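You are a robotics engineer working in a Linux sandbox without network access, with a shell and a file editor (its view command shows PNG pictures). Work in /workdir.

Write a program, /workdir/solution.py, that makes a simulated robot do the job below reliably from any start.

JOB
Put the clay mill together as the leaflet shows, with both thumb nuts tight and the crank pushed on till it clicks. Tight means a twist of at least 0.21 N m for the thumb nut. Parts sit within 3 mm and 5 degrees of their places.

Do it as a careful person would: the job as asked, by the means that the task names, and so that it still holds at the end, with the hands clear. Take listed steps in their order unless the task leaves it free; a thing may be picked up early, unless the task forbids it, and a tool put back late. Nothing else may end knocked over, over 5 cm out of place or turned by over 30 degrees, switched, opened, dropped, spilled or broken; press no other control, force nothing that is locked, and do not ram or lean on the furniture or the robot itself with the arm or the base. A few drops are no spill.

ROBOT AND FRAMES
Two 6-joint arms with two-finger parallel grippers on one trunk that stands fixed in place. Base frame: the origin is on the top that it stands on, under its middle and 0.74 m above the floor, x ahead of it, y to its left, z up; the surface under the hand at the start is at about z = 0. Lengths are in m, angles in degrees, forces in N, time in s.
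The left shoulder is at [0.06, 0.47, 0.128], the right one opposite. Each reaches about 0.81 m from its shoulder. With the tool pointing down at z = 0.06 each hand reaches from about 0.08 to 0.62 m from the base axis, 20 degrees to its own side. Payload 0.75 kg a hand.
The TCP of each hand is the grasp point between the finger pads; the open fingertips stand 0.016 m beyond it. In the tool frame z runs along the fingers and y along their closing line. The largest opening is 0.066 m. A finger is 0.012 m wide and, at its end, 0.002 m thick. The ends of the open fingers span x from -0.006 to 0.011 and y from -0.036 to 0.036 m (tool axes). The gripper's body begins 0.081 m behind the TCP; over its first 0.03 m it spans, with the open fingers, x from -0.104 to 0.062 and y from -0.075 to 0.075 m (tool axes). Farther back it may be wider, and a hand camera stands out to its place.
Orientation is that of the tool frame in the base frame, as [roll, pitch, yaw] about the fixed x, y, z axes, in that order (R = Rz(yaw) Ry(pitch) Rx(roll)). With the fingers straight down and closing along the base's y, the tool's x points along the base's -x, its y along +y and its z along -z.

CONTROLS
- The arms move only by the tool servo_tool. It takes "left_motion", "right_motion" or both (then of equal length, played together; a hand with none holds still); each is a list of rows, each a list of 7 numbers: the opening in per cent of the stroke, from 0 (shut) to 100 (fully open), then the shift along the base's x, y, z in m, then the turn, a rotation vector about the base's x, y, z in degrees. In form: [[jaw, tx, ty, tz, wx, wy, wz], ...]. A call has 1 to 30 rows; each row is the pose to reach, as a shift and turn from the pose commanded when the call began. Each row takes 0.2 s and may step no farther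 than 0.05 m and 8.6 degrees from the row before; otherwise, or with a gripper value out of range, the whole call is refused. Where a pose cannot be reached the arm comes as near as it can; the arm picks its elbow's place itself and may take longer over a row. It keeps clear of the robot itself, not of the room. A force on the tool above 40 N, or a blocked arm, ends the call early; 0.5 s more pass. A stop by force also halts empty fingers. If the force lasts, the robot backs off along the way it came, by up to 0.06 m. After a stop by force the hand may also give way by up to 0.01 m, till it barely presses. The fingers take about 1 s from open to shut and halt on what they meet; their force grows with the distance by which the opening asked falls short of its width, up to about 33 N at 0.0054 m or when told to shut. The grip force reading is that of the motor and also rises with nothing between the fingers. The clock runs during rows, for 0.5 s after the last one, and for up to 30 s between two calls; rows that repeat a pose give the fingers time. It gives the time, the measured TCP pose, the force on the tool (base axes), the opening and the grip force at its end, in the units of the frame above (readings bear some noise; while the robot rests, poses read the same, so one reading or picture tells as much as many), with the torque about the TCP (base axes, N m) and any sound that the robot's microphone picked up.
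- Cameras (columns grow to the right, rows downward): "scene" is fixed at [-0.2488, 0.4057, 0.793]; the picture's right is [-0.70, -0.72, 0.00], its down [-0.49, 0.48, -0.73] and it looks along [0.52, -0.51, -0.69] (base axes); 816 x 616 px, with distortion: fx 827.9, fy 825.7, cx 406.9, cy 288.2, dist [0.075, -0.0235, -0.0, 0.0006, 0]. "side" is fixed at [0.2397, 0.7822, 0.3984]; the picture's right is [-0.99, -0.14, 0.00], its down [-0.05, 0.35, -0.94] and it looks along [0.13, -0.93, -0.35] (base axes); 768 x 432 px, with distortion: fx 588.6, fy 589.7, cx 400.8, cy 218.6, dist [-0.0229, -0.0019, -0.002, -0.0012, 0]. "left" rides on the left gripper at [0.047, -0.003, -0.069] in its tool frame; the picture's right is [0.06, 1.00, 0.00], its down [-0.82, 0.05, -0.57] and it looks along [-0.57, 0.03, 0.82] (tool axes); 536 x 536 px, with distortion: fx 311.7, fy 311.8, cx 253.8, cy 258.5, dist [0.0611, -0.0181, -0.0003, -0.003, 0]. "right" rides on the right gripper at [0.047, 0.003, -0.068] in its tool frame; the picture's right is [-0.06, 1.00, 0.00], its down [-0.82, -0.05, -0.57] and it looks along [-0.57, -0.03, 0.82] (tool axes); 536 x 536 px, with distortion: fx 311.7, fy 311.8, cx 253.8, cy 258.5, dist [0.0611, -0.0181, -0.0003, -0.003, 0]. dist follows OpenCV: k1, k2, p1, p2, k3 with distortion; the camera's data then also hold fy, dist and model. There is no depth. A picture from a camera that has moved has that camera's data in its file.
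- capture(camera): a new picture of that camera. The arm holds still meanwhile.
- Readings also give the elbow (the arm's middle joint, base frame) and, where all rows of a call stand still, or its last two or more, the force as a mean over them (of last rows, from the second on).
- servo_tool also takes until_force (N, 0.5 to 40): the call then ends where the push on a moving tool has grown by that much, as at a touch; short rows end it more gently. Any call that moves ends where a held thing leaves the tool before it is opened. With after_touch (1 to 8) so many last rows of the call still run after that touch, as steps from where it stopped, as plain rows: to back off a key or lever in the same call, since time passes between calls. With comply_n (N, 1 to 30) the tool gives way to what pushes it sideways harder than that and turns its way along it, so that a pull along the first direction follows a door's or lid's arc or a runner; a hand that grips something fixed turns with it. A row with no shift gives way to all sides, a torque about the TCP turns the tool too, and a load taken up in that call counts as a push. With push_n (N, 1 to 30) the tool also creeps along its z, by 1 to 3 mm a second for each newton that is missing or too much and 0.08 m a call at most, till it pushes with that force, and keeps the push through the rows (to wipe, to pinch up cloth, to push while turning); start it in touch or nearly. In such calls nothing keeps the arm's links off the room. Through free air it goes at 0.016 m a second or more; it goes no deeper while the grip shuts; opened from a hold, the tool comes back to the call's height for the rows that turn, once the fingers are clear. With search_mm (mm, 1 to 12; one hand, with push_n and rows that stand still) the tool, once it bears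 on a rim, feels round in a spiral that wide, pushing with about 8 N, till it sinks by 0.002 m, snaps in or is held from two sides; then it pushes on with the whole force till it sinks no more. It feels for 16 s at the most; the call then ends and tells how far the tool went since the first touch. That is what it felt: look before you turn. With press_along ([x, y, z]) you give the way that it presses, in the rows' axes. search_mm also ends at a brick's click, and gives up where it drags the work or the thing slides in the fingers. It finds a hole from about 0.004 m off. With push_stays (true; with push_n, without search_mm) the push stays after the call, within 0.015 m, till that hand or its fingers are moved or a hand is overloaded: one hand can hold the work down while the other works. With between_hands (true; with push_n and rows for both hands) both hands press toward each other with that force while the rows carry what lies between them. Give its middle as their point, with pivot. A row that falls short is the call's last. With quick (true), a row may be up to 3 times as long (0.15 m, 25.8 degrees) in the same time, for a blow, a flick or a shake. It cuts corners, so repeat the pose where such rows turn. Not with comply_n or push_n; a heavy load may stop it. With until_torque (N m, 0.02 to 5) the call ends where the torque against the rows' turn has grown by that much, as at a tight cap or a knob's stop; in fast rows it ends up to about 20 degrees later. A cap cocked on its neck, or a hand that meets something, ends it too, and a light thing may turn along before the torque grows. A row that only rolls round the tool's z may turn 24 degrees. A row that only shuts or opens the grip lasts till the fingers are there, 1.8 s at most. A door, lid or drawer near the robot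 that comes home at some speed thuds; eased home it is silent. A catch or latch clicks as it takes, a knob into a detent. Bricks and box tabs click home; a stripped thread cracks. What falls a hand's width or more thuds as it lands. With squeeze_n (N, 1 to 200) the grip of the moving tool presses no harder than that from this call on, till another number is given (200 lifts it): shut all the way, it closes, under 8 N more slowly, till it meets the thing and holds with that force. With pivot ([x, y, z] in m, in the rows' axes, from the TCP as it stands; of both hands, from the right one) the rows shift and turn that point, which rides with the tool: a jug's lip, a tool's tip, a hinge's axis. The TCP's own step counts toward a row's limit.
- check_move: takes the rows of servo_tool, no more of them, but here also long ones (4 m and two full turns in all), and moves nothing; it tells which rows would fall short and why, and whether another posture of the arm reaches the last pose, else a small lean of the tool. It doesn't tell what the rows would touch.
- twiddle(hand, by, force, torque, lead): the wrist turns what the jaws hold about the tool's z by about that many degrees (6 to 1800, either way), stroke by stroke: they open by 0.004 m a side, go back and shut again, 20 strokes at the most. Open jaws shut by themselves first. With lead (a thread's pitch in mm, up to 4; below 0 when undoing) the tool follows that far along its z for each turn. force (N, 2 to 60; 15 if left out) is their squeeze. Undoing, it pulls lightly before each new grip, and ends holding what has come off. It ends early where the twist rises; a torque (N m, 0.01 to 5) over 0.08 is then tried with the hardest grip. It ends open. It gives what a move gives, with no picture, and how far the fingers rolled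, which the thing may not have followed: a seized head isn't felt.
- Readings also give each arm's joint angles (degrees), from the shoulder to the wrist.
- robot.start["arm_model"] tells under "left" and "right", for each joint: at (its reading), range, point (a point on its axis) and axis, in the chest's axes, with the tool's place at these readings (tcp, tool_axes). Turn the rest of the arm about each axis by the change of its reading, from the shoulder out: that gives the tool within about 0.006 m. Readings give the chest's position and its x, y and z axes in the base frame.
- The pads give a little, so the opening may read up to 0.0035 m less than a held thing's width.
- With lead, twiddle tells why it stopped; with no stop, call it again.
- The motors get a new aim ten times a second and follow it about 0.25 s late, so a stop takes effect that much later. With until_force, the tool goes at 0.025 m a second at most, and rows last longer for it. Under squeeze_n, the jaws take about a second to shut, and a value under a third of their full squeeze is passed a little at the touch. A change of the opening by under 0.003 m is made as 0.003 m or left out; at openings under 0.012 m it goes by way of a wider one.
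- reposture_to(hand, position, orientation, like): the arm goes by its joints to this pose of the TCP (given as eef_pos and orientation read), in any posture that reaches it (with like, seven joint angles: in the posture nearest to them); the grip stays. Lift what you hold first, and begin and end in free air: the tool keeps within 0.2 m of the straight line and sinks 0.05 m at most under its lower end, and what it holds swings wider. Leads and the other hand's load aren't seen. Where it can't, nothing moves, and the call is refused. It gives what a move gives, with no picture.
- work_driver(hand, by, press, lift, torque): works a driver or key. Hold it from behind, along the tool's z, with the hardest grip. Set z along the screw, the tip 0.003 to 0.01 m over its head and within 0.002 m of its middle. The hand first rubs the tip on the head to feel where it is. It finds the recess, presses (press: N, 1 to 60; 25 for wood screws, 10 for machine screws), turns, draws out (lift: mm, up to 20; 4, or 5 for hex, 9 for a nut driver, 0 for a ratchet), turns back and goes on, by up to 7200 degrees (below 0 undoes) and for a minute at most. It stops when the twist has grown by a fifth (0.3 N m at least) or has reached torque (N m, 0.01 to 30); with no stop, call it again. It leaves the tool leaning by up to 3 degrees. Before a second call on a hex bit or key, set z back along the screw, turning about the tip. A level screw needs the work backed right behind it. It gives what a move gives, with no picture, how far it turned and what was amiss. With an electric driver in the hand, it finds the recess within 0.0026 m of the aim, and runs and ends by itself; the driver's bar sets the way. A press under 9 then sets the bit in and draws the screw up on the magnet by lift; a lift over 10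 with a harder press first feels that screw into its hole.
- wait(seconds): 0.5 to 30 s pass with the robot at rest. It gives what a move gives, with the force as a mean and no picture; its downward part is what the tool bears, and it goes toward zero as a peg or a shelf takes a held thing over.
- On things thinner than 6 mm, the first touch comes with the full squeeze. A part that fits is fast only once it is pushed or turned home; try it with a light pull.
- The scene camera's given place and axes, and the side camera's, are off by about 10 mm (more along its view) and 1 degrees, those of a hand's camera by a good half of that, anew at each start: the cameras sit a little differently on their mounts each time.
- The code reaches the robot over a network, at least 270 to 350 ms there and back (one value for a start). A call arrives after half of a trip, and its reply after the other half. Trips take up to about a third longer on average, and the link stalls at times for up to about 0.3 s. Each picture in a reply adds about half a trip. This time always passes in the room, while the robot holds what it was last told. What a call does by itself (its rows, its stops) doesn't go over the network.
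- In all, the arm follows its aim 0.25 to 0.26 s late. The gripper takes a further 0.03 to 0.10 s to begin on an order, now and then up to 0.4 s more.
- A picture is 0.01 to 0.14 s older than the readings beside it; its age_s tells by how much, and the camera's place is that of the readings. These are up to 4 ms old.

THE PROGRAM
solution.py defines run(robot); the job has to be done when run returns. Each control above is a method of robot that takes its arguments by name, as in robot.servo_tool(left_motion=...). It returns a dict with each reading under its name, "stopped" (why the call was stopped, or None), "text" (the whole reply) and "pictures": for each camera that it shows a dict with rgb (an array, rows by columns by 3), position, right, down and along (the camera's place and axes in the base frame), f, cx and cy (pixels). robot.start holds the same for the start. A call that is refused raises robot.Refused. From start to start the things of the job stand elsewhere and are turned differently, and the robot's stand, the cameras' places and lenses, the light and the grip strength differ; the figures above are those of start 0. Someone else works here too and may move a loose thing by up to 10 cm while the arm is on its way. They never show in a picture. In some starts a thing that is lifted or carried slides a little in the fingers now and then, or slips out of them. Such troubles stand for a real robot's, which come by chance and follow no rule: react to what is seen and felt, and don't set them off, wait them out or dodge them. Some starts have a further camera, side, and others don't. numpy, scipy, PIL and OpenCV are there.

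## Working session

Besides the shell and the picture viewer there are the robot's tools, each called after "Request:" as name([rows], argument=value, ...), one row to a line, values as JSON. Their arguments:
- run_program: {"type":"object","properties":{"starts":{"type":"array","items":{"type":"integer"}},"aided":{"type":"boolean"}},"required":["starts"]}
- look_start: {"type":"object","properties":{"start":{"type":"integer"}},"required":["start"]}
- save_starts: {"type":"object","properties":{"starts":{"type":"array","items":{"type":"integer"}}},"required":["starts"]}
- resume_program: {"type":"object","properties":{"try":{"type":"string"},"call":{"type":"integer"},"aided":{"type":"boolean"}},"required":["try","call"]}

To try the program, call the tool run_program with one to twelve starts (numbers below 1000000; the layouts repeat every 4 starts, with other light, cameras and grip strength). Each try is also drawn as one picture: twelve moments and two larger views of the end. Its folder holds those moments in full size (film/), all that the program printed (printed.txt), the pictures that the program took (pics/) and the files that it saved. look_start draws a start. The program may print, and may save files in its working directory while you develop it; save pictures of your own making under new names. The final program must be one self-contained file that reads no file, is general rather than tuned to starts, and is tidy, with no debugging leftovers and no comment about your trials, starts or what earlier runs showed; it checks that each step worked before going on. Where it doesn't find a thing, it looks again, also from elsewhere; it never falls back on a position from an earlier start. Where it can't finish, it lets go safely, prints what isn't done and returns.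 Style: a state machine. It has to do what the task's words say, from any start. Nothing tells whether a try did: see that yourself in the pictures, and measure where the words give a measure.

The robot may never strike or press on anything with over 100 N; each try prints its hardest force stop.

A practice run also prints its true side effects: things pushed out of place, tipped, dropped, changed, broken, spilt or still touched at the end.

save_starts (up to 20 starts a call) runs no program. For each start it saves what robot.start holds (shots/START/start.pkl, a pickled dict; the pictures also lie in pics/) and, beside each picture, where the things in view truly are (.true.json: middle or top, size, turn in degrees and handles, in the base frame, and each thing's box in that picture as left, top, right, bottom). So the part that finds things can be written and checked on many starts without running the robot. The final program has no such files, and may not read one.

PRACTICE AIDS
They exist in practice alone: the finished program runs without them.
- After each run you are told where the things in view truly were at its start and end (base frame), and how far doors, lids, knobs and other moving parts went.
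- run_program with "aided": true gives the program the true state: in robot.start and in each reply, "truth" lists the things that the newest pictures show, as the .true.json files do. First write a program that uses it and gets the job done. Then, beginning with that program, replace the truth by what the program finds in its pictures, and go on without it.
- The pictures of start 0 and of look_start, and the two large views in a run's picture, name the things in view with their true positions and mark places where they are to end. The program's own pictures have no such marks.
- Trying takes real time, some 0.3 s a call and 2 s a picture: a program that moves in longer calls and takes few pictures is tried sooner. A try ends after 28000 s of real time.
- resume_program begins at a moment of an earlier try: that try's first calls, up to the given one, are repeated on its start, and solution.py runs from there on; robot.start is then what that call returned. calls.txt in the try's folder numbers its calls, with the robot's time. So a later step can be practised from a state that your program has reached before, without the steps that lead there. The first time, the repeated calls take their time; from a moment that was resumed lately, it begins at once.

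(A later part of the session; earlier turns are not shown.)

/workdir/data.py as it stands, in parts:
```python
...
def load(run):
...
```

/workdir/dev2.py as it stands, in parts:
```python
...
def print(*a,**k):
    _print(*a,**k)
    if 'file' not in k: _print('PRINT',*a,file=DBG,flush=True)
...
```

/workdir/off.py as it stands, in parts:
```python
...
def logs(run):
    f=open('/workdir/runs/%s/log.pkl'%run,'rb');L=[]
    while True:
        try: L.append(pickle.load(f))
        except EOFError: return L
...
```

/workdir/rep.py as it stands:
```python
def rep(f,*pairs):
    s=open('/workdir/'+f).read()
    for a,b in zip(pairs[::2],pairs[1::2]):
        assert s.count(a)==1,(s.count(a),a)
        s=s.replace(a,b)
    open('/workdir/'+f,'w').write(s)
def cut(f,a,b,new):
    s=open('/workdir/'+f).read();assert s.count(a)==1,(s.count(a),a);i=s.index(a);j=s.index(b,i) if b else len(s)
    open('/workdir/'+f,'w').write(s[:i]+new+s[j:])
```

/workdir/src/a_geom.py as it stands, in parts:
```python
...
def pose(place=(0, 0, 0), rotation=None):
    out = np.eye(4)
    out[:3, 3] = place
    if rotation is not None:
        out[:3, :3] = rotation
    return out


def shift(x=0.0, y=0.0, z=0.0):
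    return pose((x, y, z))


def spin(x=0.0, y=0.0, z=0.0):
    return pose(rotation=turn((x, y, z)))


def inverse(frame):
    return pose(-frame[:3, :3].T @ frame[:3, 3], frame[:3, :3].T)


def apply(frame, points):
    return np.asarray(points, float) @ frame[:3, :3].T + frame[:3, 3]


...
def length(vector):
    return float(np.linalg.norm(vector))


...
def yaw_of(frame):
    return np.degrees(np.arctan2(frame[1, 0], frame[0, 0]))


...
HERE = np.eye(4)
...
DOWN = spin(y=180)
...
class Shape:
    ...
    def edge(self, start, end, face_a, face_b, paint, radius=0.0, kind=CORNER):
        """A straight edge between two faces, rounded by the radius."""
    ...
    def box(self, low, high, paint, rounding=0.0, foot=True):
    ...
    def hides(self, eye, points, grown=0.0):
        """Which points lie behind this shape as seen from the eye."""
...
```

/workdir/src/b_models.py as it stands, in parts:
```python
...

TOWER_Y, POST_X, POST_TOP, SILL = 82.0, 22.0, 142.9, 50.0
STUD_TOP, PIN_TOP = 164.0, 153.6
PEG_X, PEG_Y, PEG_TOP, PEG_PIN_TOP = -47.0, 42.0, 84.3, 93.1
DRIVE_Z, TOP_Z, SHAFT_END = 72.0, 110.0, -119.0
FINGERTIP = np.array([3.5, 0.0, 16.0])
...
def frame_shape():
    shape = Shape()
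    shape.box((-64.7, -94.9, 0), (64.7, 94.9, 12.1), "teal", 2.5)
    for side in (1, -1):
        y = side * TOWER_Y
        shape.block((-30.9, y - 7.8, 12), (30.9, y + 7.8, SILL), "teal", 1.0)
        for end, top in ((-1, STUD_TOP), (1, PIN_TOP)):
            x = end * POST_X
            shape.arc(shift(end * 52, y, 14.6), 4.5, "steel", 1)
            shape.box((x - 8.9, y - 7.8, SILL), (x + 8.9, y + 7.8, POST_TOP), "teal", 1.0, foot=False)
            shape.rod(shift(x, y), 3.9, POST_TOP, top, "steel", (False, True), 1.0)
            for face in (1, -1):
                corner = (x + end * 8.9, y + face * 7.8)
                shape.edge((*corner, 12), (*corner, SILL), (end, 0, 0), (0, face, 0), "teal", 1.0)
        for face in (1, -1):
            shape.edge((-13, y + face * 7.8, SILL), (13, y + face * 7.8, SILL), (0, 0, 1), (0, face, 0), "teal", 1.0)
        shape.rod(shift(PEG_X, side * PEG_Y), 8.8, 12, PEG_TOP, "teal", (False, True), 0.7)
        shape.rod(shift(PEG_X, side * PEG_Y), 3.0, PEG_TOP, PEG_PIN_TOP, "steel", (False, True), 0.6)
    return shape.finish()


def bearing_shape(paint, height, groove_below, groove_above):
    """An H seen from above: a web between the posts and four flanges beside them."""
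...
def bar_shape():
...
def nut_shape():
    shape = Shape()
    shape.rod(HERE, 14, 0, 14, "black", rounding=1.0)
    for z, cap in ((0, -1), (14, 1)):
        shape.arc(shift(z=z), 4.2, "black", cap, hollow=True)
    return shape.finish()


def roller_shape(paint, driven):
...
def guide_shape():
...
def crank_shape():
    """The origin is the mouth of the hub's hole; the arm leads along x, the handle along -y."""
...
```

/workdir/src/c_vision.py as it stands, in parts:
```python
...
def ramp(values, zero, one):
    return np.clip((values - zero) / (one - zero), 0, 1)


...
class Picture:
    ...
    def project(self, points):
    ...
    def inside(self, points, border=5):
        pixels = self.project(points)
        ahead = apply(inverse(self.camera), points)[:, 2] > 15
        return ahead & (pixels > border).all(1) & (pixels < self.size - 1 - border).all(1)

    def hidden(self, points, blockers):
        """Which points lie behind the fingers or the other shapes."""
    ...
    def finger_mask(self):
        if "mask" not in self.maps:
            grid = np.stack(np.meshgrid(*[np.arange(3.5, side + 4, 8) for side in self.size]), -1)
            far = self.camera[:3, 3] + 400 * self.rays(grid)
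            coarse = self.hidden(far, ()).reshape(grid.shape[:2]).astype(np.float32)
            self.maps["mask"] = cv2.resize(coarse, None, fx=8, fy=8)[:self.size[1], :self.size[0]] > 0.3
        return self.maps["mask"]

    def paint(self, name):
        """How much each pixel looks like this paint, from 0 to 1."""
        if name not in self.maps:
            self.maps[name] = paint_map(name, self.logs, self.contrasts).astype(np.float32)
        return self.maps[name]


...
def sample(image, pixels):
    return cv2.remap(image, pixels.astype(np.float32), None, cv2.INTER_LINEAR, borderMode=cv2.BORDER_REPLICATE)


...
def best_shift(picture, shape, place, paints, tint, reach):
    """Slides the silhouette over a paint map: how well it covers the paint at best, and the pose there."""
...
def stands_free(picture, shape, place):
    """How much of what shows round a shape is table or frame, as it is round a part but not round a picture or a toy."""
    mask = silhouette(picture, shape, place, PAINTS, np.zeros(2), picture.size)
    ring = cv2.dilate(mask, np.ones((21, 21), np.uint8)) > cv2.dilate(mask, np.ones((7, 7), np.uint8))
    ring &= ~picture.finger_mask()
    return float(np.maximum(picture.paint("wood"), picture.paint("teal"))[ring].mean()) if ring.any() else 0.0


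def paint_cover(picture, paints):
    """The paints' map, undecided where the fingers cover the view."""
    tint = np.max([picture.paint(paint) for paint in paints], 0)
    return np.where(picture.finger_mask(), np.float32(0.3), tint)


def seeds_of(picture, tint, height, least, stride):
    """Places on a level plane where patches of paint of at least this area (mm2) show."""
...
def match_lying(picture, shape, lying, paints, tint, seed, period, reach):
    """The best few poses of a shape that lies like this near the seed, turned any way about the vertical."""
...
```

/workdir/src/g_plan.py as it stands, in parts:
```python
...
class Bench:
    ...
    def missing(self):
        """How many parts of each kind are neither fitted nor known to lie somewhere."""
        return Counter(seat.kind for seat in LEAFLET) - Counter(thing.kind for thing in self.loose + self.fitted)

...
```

```bash
cd /workdir; sed -n 88,135p runs/014_start2/debug.txt | cut -c1-190; echo ======; sed -n 148,182p runs/014_start3/debug.txt | cut -c1-170; echo =====; sed -n 290,408p runs/014_start3/debug.txt | cut -c1-170 | grep -v "^  hold"
```

```text
  chose 0.0s right [ 117. -237.   18.] ease 29.51 lean 0.0 yaw 93 w 36 spot []
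APPROACH n=281 t=695 drive roller right
  again 330_right SURVEY [ 116.71 -236.76   17.99] 3.16 score 0.24
SURVEY n=285 t=706 drive roller right
  stock 2s [281.18 -10.77] -0.22 missing [] feed gui [ 440. -342.] 29 0.93; crank [ 502. -160.] 1 0.85; top roll [ 199. -222.] 4 0.74; thumb nu [464. 202.] 0 0.95; top bear [297. 311.] -4 0.
CHOOSE n=292 t=722 drive roller right
  chose 0.0s right [ 117. -237.   18.] ease 29.48 lean 0.0 yaw 94 w 36 spot []
APPROACH n=293 t=722 drive roller right
  again 343_right GRASP [ 122.03 -234.29   18.06] 5.6 score 0.32
GRASP n=297 t=733 drive roller right
  there 346_right False [ 122.03 -234.29   18.06] 5.6 support 0.06
PRINT Setback at drive roller, in GRASP: it doesn't lie where it was seen
RECOVER n=300 t=740 drive roller right
CHOOSE n=303 t=746 drive roller right
  chose 0.0s right [ 122. -234.   18.] ease 23.41 lean 0.0 yaw 96 w 36 spot []
APPROACH n=304 t=746 drive roller right
  again 353_right GRASP [ 121.68 -234.14   18.06] 5.59 score 0.3
GRASP n=307 t=753 drive roller right
  there 358_right False [ 121.68 -234.14   18.06] 5.59 support 0.06
PRINT Setback at drive roller, in GRASP: it doesn't lie where it was seen
RECOVER n=311 t=762 drive roller right
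CHOOSE n=314 t=768 drive roller right
   !!check right hand would fall short: row 4, 5 (row 4: joint 6 at its end (1 is at the shoulder); short by 0.001 m and 23.0 degrees; another posture of the arm reaches the last pose)
  chose 0.0s right [ 122. -234.   18.] ease 17.41 lean 0.0 yaw 96 w 36 spot []
APPROACH n=316 t=768 drive roller right
  again 366_right SURVEY [ 121.68 -234.14   18.06] 5.59 score 0.28
SURVEY n=319 t=775 drive roller right
  stock 2s [281.18 -10.77] -0.22 missing [] feed gui [ 440. -342.] 29 0.93; crank [ 502. -160.] 1 0.85; top roll [ 199. -222.] 4 0.74; thumb nu [464. 202.] 0 0.95; top bear [297. 311.] -4 0.
CHOOSE n=325 t=790 drive roller right
   !!check right hand would fall short: row 6, 7 (row 6: joint 6 at its end (1 is at the shoulder); short by 0.003 m and 20.0 degrees; another posture of the arm reaches the last pose)
  chose 0.1s right [ 116. -237.   18.] ease 17.5 lean 0.0 yaw 93 w 36 spot []
APPROACH n=327 t=790 drive roller right
  again 379_right SURVEY [ 116.4  -236.79   18.  ] 3.31 score 0.23
SURVEY n=331 t=800 drive roller right
  stock 2s [281.18 -10.77] -0.22 missing [] feed gui [ 440. -342.] 29 0.93; crank [ 502. -160.] 1 0.85; top roll [ 199. -222.] 4 0.74; thumb nu [464. 202.] 0 0.95; top bear [297. 311.] -4 0.
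CHOOSE n=337 t=815 drive roller right
   !!check right hand would fall short: row 6, 7 (row 6: joint 6 at its end (1 is at the shoulder); short by 0.002 m and 20.0 degrees; another posture of the arm reaches the last pose)
  chose 0.1s right [ 118. -240.   26.] ease 17.5 lean 0.0 yaw 93 w 36 spot []
APPROACH n=339 t=815 drive roller right
  again 391_right SURVEY [ 117.66 -240.18   26.07] 2.89 score 0.18
SURVEY n=343 t=826 drive roller right
  stock 2s [281.18 -10.77] -0.22 missing [] feed gui [ 440. -342.] 29 0.93; crank [ 502. -160.] 1 0.85; top roll [ 199. -222.] 4 0.74; thumb nu [464. 202.] 0 0.95; top bear [297. 311.] -4 0.
CHOOSE n=350 t=842 drive roller right
   !!check right hand would fall short: row 6, 7 (row 6: joint 6 at its end (1 is at the shoulder); short by 0.003 m and 19.0 degrees; another posture of the arm reaches the last pose)
  chose 0.1s right [ 117. -242.   18.] ease 17.51 lean 0.0 yaw 93 w 36 spot []
APPROACH n=352 t=842 drive roller right
  again 405_right SURVEY [ 116.7  -241.6    17.99] 2.65 score 0.16
SURVEY n=356 t=853 drive roller right
======
  hold 496_right 0.94 0.85 open 26.0 [ 0.02  0.1  -0.18  0.1  -0.37  0.33]
  sight 0.87 0.18 frame [ 0.28 -0.04  2.21  0.06 -0.06 -0.05] off [ 0.01 -2.07 39.19 -0.64 -0.27  0.17]
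  lined (0, 0) [-0.14 -0.11 37.75 -0.06 -0.19  0.23] [ 0.5  1.5 -0.6]
  feed to 27.9 -> 27.54 n 448 [ 0.69 -0.59 27.54  0.13 -0.4   0.07] F [-0.7 -2.6 -0.8]
  feed to 0.3 -> 12.57 n 453 [ 1.28  0.2  12.57  0.81 -0.74 -0.01] F [-0.4 -2.3  8.5]
  hold 512_right 0.92 0.85 open 26.0 [ 0.24  0.1  -0.23  0.09  0.03  0.37]
  sight 0.67 0.23 frame [ 0.09  0.22  2.95  0.06 -0.16 -0.07] off [ 1.19  0.22 39.66  0.27 -0.02 -0.14]
  lined (0, 0) [ 0.4   0.1  38.74  0.25 -0.01  0.31] [0.9 0.6 0.1]
  feed to 27.9 -> 27.34 n 462 [ 0.59 -0.93 27.34  0.34 -0.12  0.15] F [ 0.2  0.8 -0.3]
  feed to 0.3 -> 11.97 n 467 [ 1.59 -0.25 11.97  1.02 -0.46  0.26] F [-0.8 -0.7  8.8]
  hold 526_right 0.91 0.85 open 26.0 [ 0.21  0.11 -0.14  0.07  0.27  0.28]
  sight 0.89 0.19 frame [-0.07 -0.09  2.83  0.08 -0.14 -0.05] off [ 0.78 -0.16 39.51  0.41  0.03 -0.05]
  lined (0.9, 0) [ 0.62 -0.32 35.92  0.12 -0.16 -0.05] [0.7 2.2 0.5]
  feed to 27.9 -> 25.02 n 477 [ 1.03 -0.38 25.02  0.21 -0.27 -0.2 ] F [-0.4 -2.   0.2]
  feed to 0.3 -> 12.2 n 482 [ 1.93  0.23 12.2   0.62 -0.01 -0.06] F [ 0.  -1.  10.3]
  hold 542_right 0.93 0.85 open 26.0 [ 0.11  0.12 -0.22  0.06 -0.19  0.34]
  sight 0.88 0.19 frame [ 0.15  0.03  2.5   0.07 -0.1  -0.06] off [ 0.81 -0.28 39.16 -0.11 -0.23 -0.06]
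  lined (-0.9, 0) [-1.17  0.19 37.81  0.18  0.03  0.03] [ 0.3  2.4 -0.5]
  feed to 27.9 -> 26.21 n 497 [ 0.95 -0.72 26.21  0.47 -0.19 -0.14] F [ 1.8 -2.3 -0.3]
   !![498 servo_tool] ["stopped in row 8 (right hand): the force on the tool changed by as much as was asked; the commanded pose now lies on the row's line, as far along 
  feed to 0.3 -> 12.23 n 502 [ 1.8   0.19 12.23  1.05 -0.62 -0.32] F [ 0.8 -0.9  6.3]
  hold 563_right 0.92 0.85 open 26.0 [ 0.2   0.12 -0.25  0.06 -0.03  0.29]
  sight 0.89 0.19 frame [ 0.07  0.01  2.57  0.1  -0.11 -0.05] off [ 0.82 -0.37 37.63  0.45 -0.08 -0.5 ]
  lined (0, 0.9) [ 1.22 -0.11 36.58  0.24  0.09  0.05] [-1.9 -2.1 -0.8]
  feed to 27.9 -> 25.56 n 512 [ 0.94 -0.14 25.57  0.23 -0.01 -0.1 ] F [2.7 2.3 0.7]
  feed to 0.3 -> 12.48 n 517 [ 1.84  0.25 12.48  0.62 -0.23 -0.17] F [ 3.7  4.4 10.4]
  hold 578_right 0.93 0.85 open 26.0 [ 0.21  0.13 -0.23  0.04  0.07  0.26]
  sight 0.66 0.23 frame [ 0.25 -0.02  2.63  0.09 -0.17 -0.04] off [ 0.67 -0.6  39.76  0.02  0.36 -0.06]
  lined (0, -0.9) [-0.15 -1.21 35.43 -0.24  0.08 -0.03] [-1.  -0.8 -2.4]
  feed to 27.9 -> 27.44 n 528 [ 0.89 -0.76 27.44  0.35 -0.25 -0.08] F [4.1 4.9 0.6]
  feed to 0.3 -> 12.27 n 534 [ 1.48  0.04 12.27  0.93 -0.6   0.23] F [3.2 2.9 7.2]
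PRINT Setback at top bearing (right), in INSERT: it doesn't go into its seat
RECOVER n=537 t=1404 top bearing (right) right
SET_DOWN n=540 t=1409 top bearing (right) right
  hold 603_right 0.96 0.85 open 26.0 [ 0.32  0.15 -0.24 -0.01  0.92  0.22]
=====
  feed to -1.0 -> -0.86 n 834 [ 0.46  1.41 -0.86  0.36  0.1  -0.1 ] F [-1.4  3.2  3.7]
CHOOSE n=838 t=2168 thumb nut (right) left
  chose 0.5s right [140.   2.   7.] ease 36.8 lean 0.0 yaw 75 w 28 spot []
APPROACH n=843 t=2178 thumb nut (right) right
  again 916_right GRASP [139.14  -0.09   7.59] -120.87 score 0.63
GRASP n=849 t=2192 thumb nut (right) right
  there 918_right True [139.32  -0.12   7.8 ] -120.99 support 0.81
CARRY n=861 t=2224 thumb nut (right) right
  sight 0.94 0.13 frame [-0.1  -0.12  1.1   0.12 -0.32  0.07] off [ 1.18 -0.17 26.42  0.33 -0.33  0.03]
INSERT n=869 t=2244 thumb nut (right) right
  sight 0.94 0.13 frame [-0.32 -0.3   0.9   0.13 -0.33  0.1 ] off [ 1.16 -0.28 23.31  0.76 -1.13 -0.48]
  lined (0, 0) [ 0.67  1.25 13.63  0.3   0.    0.15] [1.4 1.6 1.3]
  feed to 6.1 -> 6.56 n 877 [ 1.26  0.57  6.56  0.7  -0.43 -0.11] F [-1.5 -3.2  3.4]
  roll 321 True j6 159.57 [0.9  0.34 5.13] [ 0.  -0.1  8.3] [-0.01, -0.07, 0.07] 27.0
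TIGHTEN n=884 t=2289 thumb nut (right) right
  roll -320 True j6 -160.08 [-1.81 -0.61  6.43] [-2.  -2.3 -0.6] [-0.05, 0.04, 0.02] 38.0
  roll 320 True j6 159.58 [ 0.72 -0.27  4.62] [1.2 0.6 4. ] [-0.02, 0.28, 0.06] 26.2
  roll -320 True j6 -158.56 [0.84 1.64 1.53] [3.2 4.9 0.5] [-0.07, -0.01, -0.02] 38.2
  roll 320 True j6 160.11 [ 0.92 -0.64  2.82] [ 0.6 -0.1  4.4] [-0.05, 0.16, 0.07] 26.8
  roll -321 True j6 -159.01 [ 0.32  1.64 -3.38] [2.4 5.2 0.7] [0.0, -0.06, 0.0] 37.6
  roll 320 True j6 159.85 [ 0.85 -0.17  2.33] [ 0.2 -1.   3.7] [0.04, 0.06, 0.01] 26.8
  roll -320 True j6 -158.71 [ 0.18  2.03 -3.16] [4.3 6.5 1.8] [-0.06, -0.04, -0.02] 37.6
  roll 320 True j6 160.26 [ 0.53 -0.55  0.85] [1.9 2.9 5.5] [-0.1, 0.15, 0.04] 26.2
  roll -320 True j6 -158.66 [ 1.65 -1.66 -5.59] [1.9 2.3 0.5] [-0.14, 0.1, -0.06] 38.8
  roll 320 True j6 160.32 [ 0.79 -0.39 -0.47] [1.8 1.  5.7] [-0.14, 0.22, 0.03] 26.8
  roll -321 True j6 -158.26 [ 3.29 -1.68 -5.96] [2.2 2.5 1.6] [-0.19, 0.03, -0.09] 38.4
   !![964 servo_tool] ['stopped in row 18 (right hand): the torque grew by the amount asked; the commanded pose is now the measured one']
  roll 320 False j6 80.06 [ 1.09 -0.34 -0.69] [-1.   0.8  1. ] [-0.13, -0.06, -0.21] 26.2
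  roll 3 True j6 80.06 [ 1.09 -0.34 -0.69] [-0.3 -2.3 -0.3] [0.49, -0.1, 0.21] 26.2
  roll 3 True j6 82.54 [ 1.1  -0.38 -0.59] [-0.6 -2.3 -0.1] [0.43, -0.08, 0.26] 26.2
  roll 3 True j6 85.03 [ 1.02 -0.39 -0.59] [ 0.2 -1.7  0.1] [0.3, -0.1, 0.34] 26.2
  roll 3 True j6 87.83 [ 0.82 -0.33 -0.59] [-1.  -3.7  0. ] [0.35, -0.17, 0.41] 26.2
RELEASE n=973 t=2567 thumb nut (right) right
VERIFY n=976 t=2574 thumb nut (right) right
  seat 1047_right [ 1.03 -0.66  0.19 -0.05  0.06  0.03] 0.84 1.0
CHOOSE n=977 t=2574 thumb nut (left) right
  chose 0.1s left [479. 246.   7.] ease 31.83 lean 0.0 yaw -150 w 28 spot []
APPROACH n=981 t=2582 thumb nut (left) left
  again 1056_left GRASP [476.68 248.     7.07] 0.54 score 0.52
GRASP n=986 t=2593 thumb nut (left) left
  there 1059_left True [476.92 247.69   7.46] 0.66 support 0.59
CARRY n=1000 t=2631 thumb nut (left) left
  sight 0.94 0.13 frame [ 1.35  0.67  1.35 -0.2  -0.23  0.03] off [-1.11 -0.81 26.21 -1.69  0.02 -0.04]
INSERT n=1009 t=2656 thumb nut (left) left
  sight 0.95 0.12 frame [ 1.4   0.79  1.44 -0.21 -0.21  0.06] off [-0.07  2.37 20.07 -0.55  0.04 -0.13]
  lined (0, 0) [-0.23  0.23 11.11  0.28  0.09 -0.08] [ 0.9 -1.1 -1.2]
  feed to 6.1 -> 6.05 n 1016 [-0.42  0.14  6.05 -0.   -0.04 -0.13] F [-2.9  3.   2.7]
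  roll 320 True j6 159.96 [-0.89  0.03  4.77] [-2.6  3.4 -0.6] [-0.05, -0.04, 0.01] 26.2
TIGHTEN n=1023 t=2696 thumb nut (left) left
  roll -320 True j6 -160.28 [-0.63  1.63  5.36] [-2.   5.4 -2.5] [-0.11, -0.07, -0.01] 38.2
  roll 320 True j6 159.2 [-0.73 -0.1   4.02] [ 1.8 -5.   3.1] [0.23, -0.08, 0.04] 26.8
  roll -319 True j6 -158.19 [ 0.2  -0.8   2.55] [ 3.4 -6.   0.9] [0.11, 0.11, 0.01] 37.8
  roll 320 True j6 160.45 [-1.01 -0.03  2.42] [-1.4  0.3  4.4] [0.0, -0.22, 0.04] 26.2
  roll -321 True j6 -158.7 [ 1.24 -0.12 -4.01] [ 2.7 -6.4  1.1] [0.13, 0.07, 0.0] 38.2
  roll 320 True j6 160.11 [-0.59 -0.17  1.6 ] [ 0.1 -2.5  4.9] [0.27, -0.12, 0.04] 26.8
  roll -320 True j6 -158.68 [ 1.02 -1.45 -2.99] [ 3.8 -6.1  1.4] [0.09, 0.1, -0.02] 37.6
  roll 320 True j6 160.07 [-0.48  0.17  0.17] [ 0.2 -3.8  5.2] [0.17, 0.0, 0.04] 26.6
  roll -320 True j6 -155.81 [ -8.85 -15.54  -5.66] [  6.8 -24.8  -3.2] [-0.18, 0.2, -0.43] 38.4
   !![1083 servo_tool] ['stopped in row 5 (left hand): the force on the tool passed its limit at 40 N (the readings are from after the stop); the commanded pose is now th
PRINT Setback at thumb nut (left), in TIGHTEN: it has slipped out of the fingers
RECOVER n=1086 t=2896 thumb nut (left) left
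VERIFY n=1090 t=2904 thumb nut (left) left
  seat 1163_left [-0.14  0.27  0.83 -1.53  0.16  0.03] 0.86 0.9
CHOOSE n=1091 t=2904 feed guide left
  chose 0.1s right [ 403. -322.    9.] ease 34.91 lean 20.0 yaw 1 w 3 spot []
APPROACH n=1096 t=2914 feed guide right
  again 1171_right GRASP [ 406.99 -323.24    8.98] 0.74 score 0.72
GRASP n=1099 t=2920 feed guide right
  there 1173_right True [ 407.87 -323.59    8.52] 0.49 support 0.82
CARRY n=1112 t=2958 feed guide right
  sight 0.84 0.29 frame [ 0.24 -0.32 -0.2  -0.11 -0.42 -0.07] off [-25.35  -1.3   34.57   0.04   0.5   -0.06]
INSERT n=1119 t=2975 feed guide right
  sight 0.86 0.24 frame [ 0.43 -0.47 -0.19 -0.05 -0.35 -0.02] off [-22.11   0.29  19.83   0.07   0.67   0.2 ]
  lined (0, 0) [ 1.15 -0.62  9.88 -0.19 -0.12 -0.  ] [ 1.5  0.  -2.2]
  feed to 3.8 -> 10.56 n 1130 [ 3.2   1.42 10.58  0.53 -0.35 -0.18] F [-1.5  2.   5.7]
  sight 0.89 0.16 frame [ 0.22 -0.17 -0.43 -0.27 -0.56 -0.08] off [ 2.53 -0.21 15.28 -0.24 -1.61 -0.1 ]
  lined (0, 0) [-0.99  0.82 16.28  0.38 -0.14 -0.15] [ 0.  -0.8 -1.1]
  feed to 3.8 -> 11.58 n 1143 [ 1.1   4.22 11.57  1.18 -0.68 -0.24] F [1.5 5.7 5.9]
  sight 0.9 0.22 frame [ 0.02 -0.19 -0.56 -0.35 -0.8  -0.12] off [-1.06  2.54 15.56  0.36  0.6  -0.1 ]
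  lined (0.9, 0) [ 1.68  1.07 15.57  0.51 -0.17  0.17] [-0.8  0.4 -1.3]
  feed to 3.8 -> 13.48 n 1155 [ 2.2   4.25 13.48  0.85 -0.58  0.22] F [0.7 2.8 5.7]
  sight 0.9 0.19 frame [ 0.   -0.04 -0.58 -0.29 -0.69 -0.08] off [-0.56  0.63 14.45 -0.17  0.89 -0.18]
  lined (-0.9, 0) [-0.79  0.01 14.1   0.2  -0.05  0.09] [-0.2  2.1 -0.4]
  feed to 3.8 -> 14.18 n 1167 [ 0.2   2.75 14.17  1.09 -0.39  0.09] F [ 1.1 -0.2  6.3]
  sight 0.89 0.19 frame [ 0.13 -0.3  -0.45 -0.27 -0.59 -0.1 ] off [-1.95 -0.21 14.39  0.29 -0.42 -0.  ]
  lined (0, 0.9) [ 0.81  1.53 14.22 -0.16  0.02 -0.1 ] [ 0.1 -2.4  2.2]
  feed to 3.8 -> 14.61 n 1177 [ 1.13  4.18 14.6   0.46 -0.3  -0.03] F [-1.   5.6  7.8]
  sight 0.89 0.17 frame [ 0.22 -0.12 -0.37 -0.27 -0.6  -0.1 ] off [-0.1   0.67 14.   -0.19  1.11 -0.09]
  lined (0, -0.9) [ 0.34 -0.63 14.42  0.26  0.19 -0.06] [0.6 1.5 2.1]
  feed to 3.8 -> 14.78 n 1188 [ 0.87  1.5  14.79  0.87 -0.24  0.02] F [-0.6 -0.3  4.4]
PRINT Setback at feed guide, in INSERT: it doesn't go into its seat
RECOVER n=1190 t=3184 feed guide right
SET_DOWN n=1193 t=3190 feed guide right
PRINT Setback at feed guide, in SET_DOWN: there is no place to put it
```

```bash
cd /workdir; export OPENBLAS_NUM_THREADS=1; python - <<'E'
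from lib import *
R=pickle.load(open('R.pkl','rb'))
def f(r):
    sup,cover,cv,shown,free,dist=r[4:10]
    return np.sqrt(sup)*max(cv,0)**.5*max(cover,0)**.5*ramp(shown,.1,.7)*(0.3+0.7*ramp(free,0.4,0.75))*(dist<560)
for k in dict.fromkeys(r[2] for r in R):
    o='%-15s'%k
    for run in dict.fromkeys(r[0] for r in R):
        t=sorted([f(r) for r in R if r[0]==run and r[2]==k and r[3]=='true'])[::-1]+[0]*4
        fa=max([f(r) for r in R if r[0]==run and r[2]==k and r[3]=='false']+[0]);ne=max([f(r) for r in R if r[0]==run and r[2]==k and r[3]=='near']+[0])
        o+='  %2.0f,%2.0f,%2.0f|%2.0f n%2.0f'%(100*t[0],100*t[1],100*t[3],100*fa,100*ne)
    print(o)
for r in sorted([r for r in R if r[3]=='false'],key=f)[::-1][:12]: print(r[:3],np.array(r[4:]),round(f(r),2))
E
```

```text
brass bearing    89,88,85|19 n 0  87,85,83|21 n 0  88,88,82| 0 n18  88,87,85|20 n 0  87,87,86| 0 n 0  92,86,85| 0 n 0
middle bearing   90,85,79|36 n41  94,90,90|43 n47  81,72,47|39 n48  91,90,90|38 n60  87,86,83|35 n49  90,90,89|34 n50
top bearing      96,96,96|29 n29  97,96,95|23 n24  90,84,76| 9 n40  97,97,97|32 n25  95,95,94|32 n33  98,98,96|27 n17
bridge bar       78,77,77|37 n39  77,75,72|45 n44  86,80,74|37 n49  87,83,77|41 n45  84,84,79|47 n53  88,88,88|44 n55
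thumb nut        93,93,92|28 n40  92,91,90|24 n46  92,86,82|22 n44  94,93,93|27 n39  90,90,88|21 n43  92,92,90|21 n46
crank            85,78,50|15 n 0  85,77,75|14 n 0  84,73,67| 9 n 0  83,83,73|20 n 3  84,82,79|19 n 0  89,84,78|18 n 0
drive roller     70,69,17|18 n13  76,73,45|22 n27  85,79,47|19 n51  79,74,42|23 n38  84,83,71|19 n49  80,78,76|22 n40
top roller       77,71,20|20 n11  80,76,48|20 n42  92,86,68|20 n53  84,80,43|24 n27  91,88,68|21 n34  86,85,83|23 n35
feed guide       29,12, 0|19 n36  45,45,21|31 n42  91,88,70|29 n42  85,63,37|19 n37  89,88,72|23 n41  92,87,46|24 n42
('014_start1', '064_left', 'bridge bar') [  0.51   0.65   0.68   0.81   0.82 454.42 576.86  33.58] 0.47
('014_start1', '064_left', 'bridge bar') [  0.5    0.66   0.68   0.84   0.82 456.92 577.14  28.14] 0.47
('008_start4', '014_left', 'bridge bar') [  0.53   0.61   0.62   1.     0.9  456.3  359.58 413.07] 0.45
('008_start4', '014_left', 'bridge bar') [  0.53   0.61   0.62   1.     0.9  456.31 359.55 413.17] 0.45
('014_start1', '077_left', 'bridge bar') [  0.59   0.66   0.7    1.     0.68 538.25 548.4  233.1 ] 0.45
('014_start3', '085_left', 'bridge bar') [  0.51   0.62   0.62   0.85   0.85 407.24 360.08 546.11] 0.44
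('014_start1', '061_left', 'bridge bar') [  0.52   0.66   0.68   1.     0.7  555.3  546.29 235.92] 0.43
('008_start4', '037_left', 'middle bearing') [  0.34   0.74   0.72   1.     0.76 466.34  40.59 -26.29] 0.43
('014_start1', '077_left', 'bridge bar') [  0.55   0.66   0.67   1.     0.67 536.36 545.92 232.76] 0.42
('014_start1', '058_left', 'bridge bar') [  0.55   0.65   0.66   1.     0.67 474.99 543.71 234.23] 0.41
('014_start0', '082_left', 'bridge bar') [  0.49   0.59   0.58   0.88   0.93 392.29 357.12 522.59] 0.41
('014_start3', '081_left', 'bridge bar') [  0.61   0.56   0.56   0.66   0.82 392.16 363.03 512.55] 0.41
```

```bash
cd /workdir; mkdir -p bak; cp -r src bak/src_014; cat > src/f_parts.py <<'E'


# ---------------------------------------------------------------------------
# The parts: how they lie, how they are held, where they belong, how they are found
# ---------------------------------------------------------------------------

class Hold:
    """A way to grip a part: the tool's pose in the part's axes, and the width between the fingers."""

    def __init__(self, point, width, axes=HERE, lean=0.0, depth=0.0):
        self.tool = shift(*point) @ axes @ spin(y=lean) @ DOWN @ shift(*((0, 0, depth) - FINGERTIP))
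        self.width = width


def holds_round(point, width, yaw, depth):
    """Holds from all sides of a level closing line through the point."""
    return [Hold(point, width, spin(z=yaw + flip), lean, depth) for flip in (0, 180) for lean in np.arange(0, 360, 15)]


def holds_on_edge(point, width):
    """Holds across the thickness of a flat part that stands on its edge."""
    return [Hold(point, width, spin(x=-90) @ spin(z=flip)) for flip in (0, 180)]


class Kind:
    """A sort of part. It is fitted with one of its holds; the spare ones only move it about the table.

    It usually lies in the first of its lyings. One that can't be put upright at once is put down halfway."""

    def __init__(self, name, shape, paints, period, holds, spare=(), tipped=(), halfway=(), flips=()):
        def resting(ways):
            return [shift(z=-apply(way, shape.corners)[:, 2].min()) @ way for way in ways]

        self.name, self.shape, self.paints, self.period = name, shape, paints, period
        self.holds, self.spare = holds, list(spare)
        self.rolls = holds is ROLLER_HOLDS
        self.upright, self.halfway = resting([HERE])[0], resting(halfway)
        self.lyings = [shift(z=REST_HEIGHT)] * self.rolls + [self.upright] + resting(tipped)
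        self.symmetries = [flip @ spin(z=yaw) for flip in (HERE, *flips) for yaw in np.arange(0, 360, period)]
        self.skin = np.vstack([shape.corners, shape.core[::5]])


def upside_down(height):
    return shift(z=height) @ spin(y=180)


def bearing_kind(name, paint, height, groove_below, groove_above, depth):
    even, on_side = groove_below == groove_above, [spin(x=90), spin(y=90)]
    spare = holds_round((0, 0, height / 2), 27, 0, 3)
    spare += holds_round((0, 11, height / 2), 35.8, 90, 3) + holds_round((0, -11, height / 2), 35.8, 90, 3)
    return Kind(name, bearing_shape(paint, height, groove_below, groove_above), [paint], 180,
                [Hold((0, 0, height - depth), 27)], spare, tipped=on_side + [spin(y=180)] * (not even),
                halfway=on_side, flips=[upside_down(height)] * even)


REST_HEIGHT = 26.0
ROLLER_HOLDS = [Hold((0, 0, 0), 36, spin(z=yaw), depth=8) for yaw in (90, -90)]
ROLLED = [spin(y=20), spin(y=-20)]
TOPPLING = [spin(x=45)]
CRANK_HOLDS = [Hold((46, -42, 0), 19.4, way @ spin(z=90), depth=6) for way in (HERE, spin(y=180))]
BRASS_BEARING = bearing_kind("brass bearing", "brass", 22, False, True, 10)
MIDDLE_BEARING = bearing_kind("middle bearing", "white", 38, True, True, 11)
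TOP_BEARING = bearing_kind("top bearing", "orange", 32, True, False, 9.5)
DRIVE_ROLLER = Kind("drive roller", roller_shape("steel", True), ["steel"], 360, ROLLER_HOLDS, flips=ROLLED)
TOP_ROLLER = Kind("top roller", roller_shape("white", False), ["white", "steel"], 180, ROLLER_HOLDS, flips=ROLLED)
BAR = Kind("bridge bar", bar_shape(), ["steel"], 180, [Hold((0, 0, 3), 22)],
           holds_round((0, 0, 6), 22, 0, 3) + holds_on_edge((0, 3, 6), 12), [spin(x=90)], TOPPLING, [upside_down(12)])
NUT = Kind("thumb nut", nut_shape(), ["black"], 15, [Hold((-1.5, 0, 4), 28)],
           holds_on_edge((0, 4, 7), 14), [spin(x=90)], TOPPLING, [upside_down(14)])
GUIDE = Kind("feed guide", guide_shape(), ["steel"], 180, [Hold((-5, side * 61.5, 6.5), 3, lean=-20) for side in (1, -1)])
CRANK = Kind("crank", crank_shape(), ["red", "black"], 360, CRANK_HOLDS, tipped=[spin(y=180)])
BEARINGS, LARGE = [BRASS_BEARING, MIDDLE_BEARING, TOP_BEARING], [DRIVE_ROLLER, TOP_ROLLER, GUIDE, CRANK]


class Seat:
    """A part's place in the frame. Coming from its gate, against the way out, it meets its guides at the entry."""

    def __init__(self, kind, place, entry, gate, out=(0, 0, 1)):
        self.kind, self.place, self.entry = kind, place, entry
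        self.gate, self.out = np.array(gate, float), np.array(out, float)
        self.name = kind.name + {TOWER_Y: " (left)", -TOWER_Y: " (right)"}.get(place[1, 3], "")

    def at(self, distance):
        return shift(*(distance * self.out)) @ self.place

    def ways_in(self):
        """The crank goes on with its arm level, to either side; afterwards it hangs down."""
        if self.kind is not CRANK:
            return [self]
        return [Seat(CRANK, self.place @ spin(y=side), self.entry, self.gate, self.out) for side in (-90, 90)]


def both_towers(kind, x, z, top):
    return [Seat(kind, shift(x, side * TOWER_Y, z), top - z, (0, 0, STUD_TOP + 18 - z)) for side in (-1, 1)]


BAR_TOP = POST_TOP + 12
LEAFLET = [
    *both_towers(BRASS_BEARING, 0, SILL, POST_TOP),
    Seat(DRIVE_ROLLER, shift(z=DRIVE_Z), 18, (0, 0, STUD_TOP + 18 - DRIVE_Z)),
    *both_towers(MIDDLE_BEARING, 0, DRIVE_Z, POST_TOP),
    Seat(TOP_ROLLER, shift(z=TOP_Z), 18, (0, 0, STUD_TOP + 18 - TOP_Z)),
    *both_towers(TOP_BEARING, 0, TOP_Z, POST_TOP),
    *both_towers(BAR, 0, POST_TOP, STUD_TOP),
    *both_towers(NUT, -POST_X, BAR_TOP, STUD_TOP),
    Seat(GUIDE, shift(PEG_X, 0, PEG_TOP), PEG_PIN_TOP - PEG_TOP, (-22, 0, 32)),
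    Seat(CRANK, shift(0, SHAFT_END + 15, DRIVE_Z) @ spin(y=90), 15, (0, -40, 0), out=(0, -1, 0)),
]
LIKELY, SURE = 0.35, 0.6


class Part:
    """A loose part as a picture showed it."""

    def __init__(self, kind, place, score, eye):
        self.kind, self.place, self.score, self.eye = kind, place, score, eye

    @property
    def middle(self):
        return apply(self.place, self.kind.shape.middle)


def levelled(place, lying):
    """The pose that lies like this, with the place's spot on the table and its turn about the vertical."""
    return shift(*place[:2, 3], lying[2, 3]) @ spin(z=yaw_of(place @ inverse(lying))) @ pose(rotation=lying[:3, :3])


def in_work_area(point):
    return 20 < point[0] < 600 and abs(point[1]) < 620


def shown_at(picture, image, points, blockers):
    """The map's values at those of the points that the picture shows."""
    points = points[picture.inside(points)]
    points = points[~picture.hidden(points, blockers)]
    return sample(image, picture.project(points)[None])[0] if len(points) else np.zeros(0)


def long_end(picture, place, side, blockers):
    """Whether a roller's shaft runs on at this side: from -1 (bare table) to 1; 0 where it can't be seen."""
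    strips = [shown_at(picture, picture.paint("steel"), apply(place, [(x, side * y, 0) for y in range(105, 117)]), blockers)
              for x in (-13, -2.5, 0, 2.5, 13)]
    if min(map(len, strips)) < 8:
        return 0.0
    steel = [strip.mean() for strip in strips]
    return float((2 * ramp(max(steel[1:4]), 0.15, 0.6) - 1) * ramp(max(steel[0], steel[4]), 0.6, 0.3))


def told_apart(picture, part, blockers):
    """The steel roller shines in bands, and has a long end: weighs a roller's score and turns it the right way."""
    body = apply(part.place, [(x, y, 0) for x in range(-13, 14, 2) for y in range(-50, 51, 10)])
    light = shown_at(picture, picture.logs[..., 2].copy(), body, blockers)
    sheen = ramp(np.ptp(np.percentile(light, [10, 90])), 0.16, 0.28) if len(light) > 40 else 0.5
    if part.kind is TOP_ROLLER:
        part.score *= 1 - 0.8 * sheen
        return part
    evidence = long_end(picture, part.place, -1, blockers) - long_end(picture, part.place, 1, blockers)
    part.score *= (0.2 + 0.8 * sheen) * (0.9 + 0.15 * abs(evidence))
    if evidence < 0:
        part.place = part.place @ spin(z=180)
    return part


def judge(picture, kind, place, blockers, fitter=refine, spread=6.0, whole=0.4):
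    """The part drawn onto the picture's edges from this pose, scored by its outline, its paint and what is round it."""
    near = length(place[:3, 3] - picture.camera[:3, 3]) < 220
    fit = fitter(picture, kind.shape, place, [spread, spread, 0.3 if kind.rolls else 0.7, 0.4, 0.4, 1.6 * spread],
                 blockers, (10, 6, 4, 3) if near else (6, 4, 3, 3))
    cover, _ = best_shift(picture, kind.shape, fit.place, kind.paints, paint_cover(picture, kind.paints), 1)
    free = 0.3 + 0.7 * ramp(stands_free(picture, kind.shape, fit.place), 0.4, 0.75)
    score = np.sqrt(fit.support) * max(cover, 0) * free * ramp(fit.shown, 0.1, whole)
    return Part(kind, levelled(fit.place, place), float(score), picture.camera[:3, 3])


def match_part(picture, kind, lying, seed, blockers, reach, close=False):
    """The part of this kind that shows best, lying this way, within some pixels of the seed; None if there is none."""
    tint = paint_cover(picture, kind.paints)
    matches = match_lying(picture, kind.shape, lying, kind.paints, tint, seed, kind.period if lying[2, 2] > 0.9 else 360, reach)
    if close:
        matches.append(best_shift(picture, kind.shape, lying, kind.paints, tint, 10))
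    parts = [judge(picture, kind, place, blockers, whole=0.4 if close else 0.7) for cover, place in matches if cover > 0.25]
    best = max(parts, key=lambda part: part.score, default=None)
    if best and close:
        best = max(best, judge(picture, kind, best.place, blockers, seek), key=lambda part: part.score)
    return told_apart(picture, best, blockers) if best and kind.rolls else best


def spot_parts(picture, kind, lying, blockers):
    """All that looks like a part of this kind, lying this way."""
    reach, eye = kind.shape.reach, picture.camera[:3, 3]
    height = apply(lying, kind.shape.middle)[2]
    for seed in seeds_of(picture, paint_cover(picture, kind.paints[:1]), height, 0.25 * reach ** 2, max(45, 2 * reach)):
        if in_work_area(seed) and length(seed - eye) < 560:
            part = match_part(picture, kind, lying, seed, blockers, int(8 + 0.6 * reach * picture.focal[0] / length(seed - eye)))
            if part and part.score > 0.25 and in_work_area(part.middle):
                yield part


def pick_out(sightings, known, missing):
    """The likeliest of the sightings, as many of each kind as are missing, none hidden by or inside another thing."""
    def weight(part):
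        agreeing = [other.score for other in sightings if other.kind is part.kind and length(other.eye - part.eye) > 20
                    and length(other.middle - part.middle) < 8]
        return part.score + 0.5 * max(agreeing, default=0) + 0.5 * (part.kind in LARGE) * (part.score > 0.5)

    chosen, things = [], list(known)
    for part in sorted(sightings, key=weight, reverse=True):
        if sum(other.kind is part.kind for other in chosen) < missing[part.kind]:
            if not any(shape.hides(apply(inverse(place), part.eye), apply(inverse(place), [part.middle]), 4.0)[0]
                       for shape, place in things):
                chosen.append(part)
                things.append((part.kind.shape, part.place))
    return chosen


def best_lying(pictures, kind, lyings, seed, blockers):
    """The pose near the seed that all the pictures bear out best, with its mean score; None if nothing shows there."""
    found = []
    for lying in lyings:
        for picture in pictures:
            part = match_part(picture, kind, lying, seed, blockers, 70, close=True)
            if part and part.score > 0.2:
                others = [judge(other, kind, part.place, blockers, spread=1.5).score for other in pictures if other is not picture]
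                part.score = np.mean([part.score] + others)
                found.append(part)
    return max(found, key=lambda part: part.score, default=None)
E
python - <<'E'
from rep import *
rep('src/c_vision.py','''    tint = np.max([picture.paint(paint) for paint in paints], 0)
    return np.where(picture.finger_mask(), np.float32(0.3), tint)''','''    key = tuple(paints)
    if key not in picture.maps:
        picture.maps[key] = np.where(picture.finger_mask(), np.float32(0.3), np.max([picture.paint(paint) for paint in paints], 0))
    return picture.maps[key]''')
rep('src/b_models.py','''TOWER_Y, POST_X, POST_TOP, SILL = 82.0, 22.0, 142.9, 50.0''','''PLATE = np.array([64.7, 94.9, 12.1])
TOWER_Y, POST_X, POST_TOP, SILL = 82.0, 22.0, 142.9, 50.0''','''shape.box((-64.7, -94.9, 0), (64.7, 94.9, 12.1), "teal", 2.5)''','''shape.box(PLATE * (-1, -1, 0), PLATE, "teal", 2.5)''')
E
```

```text
(no output)
```

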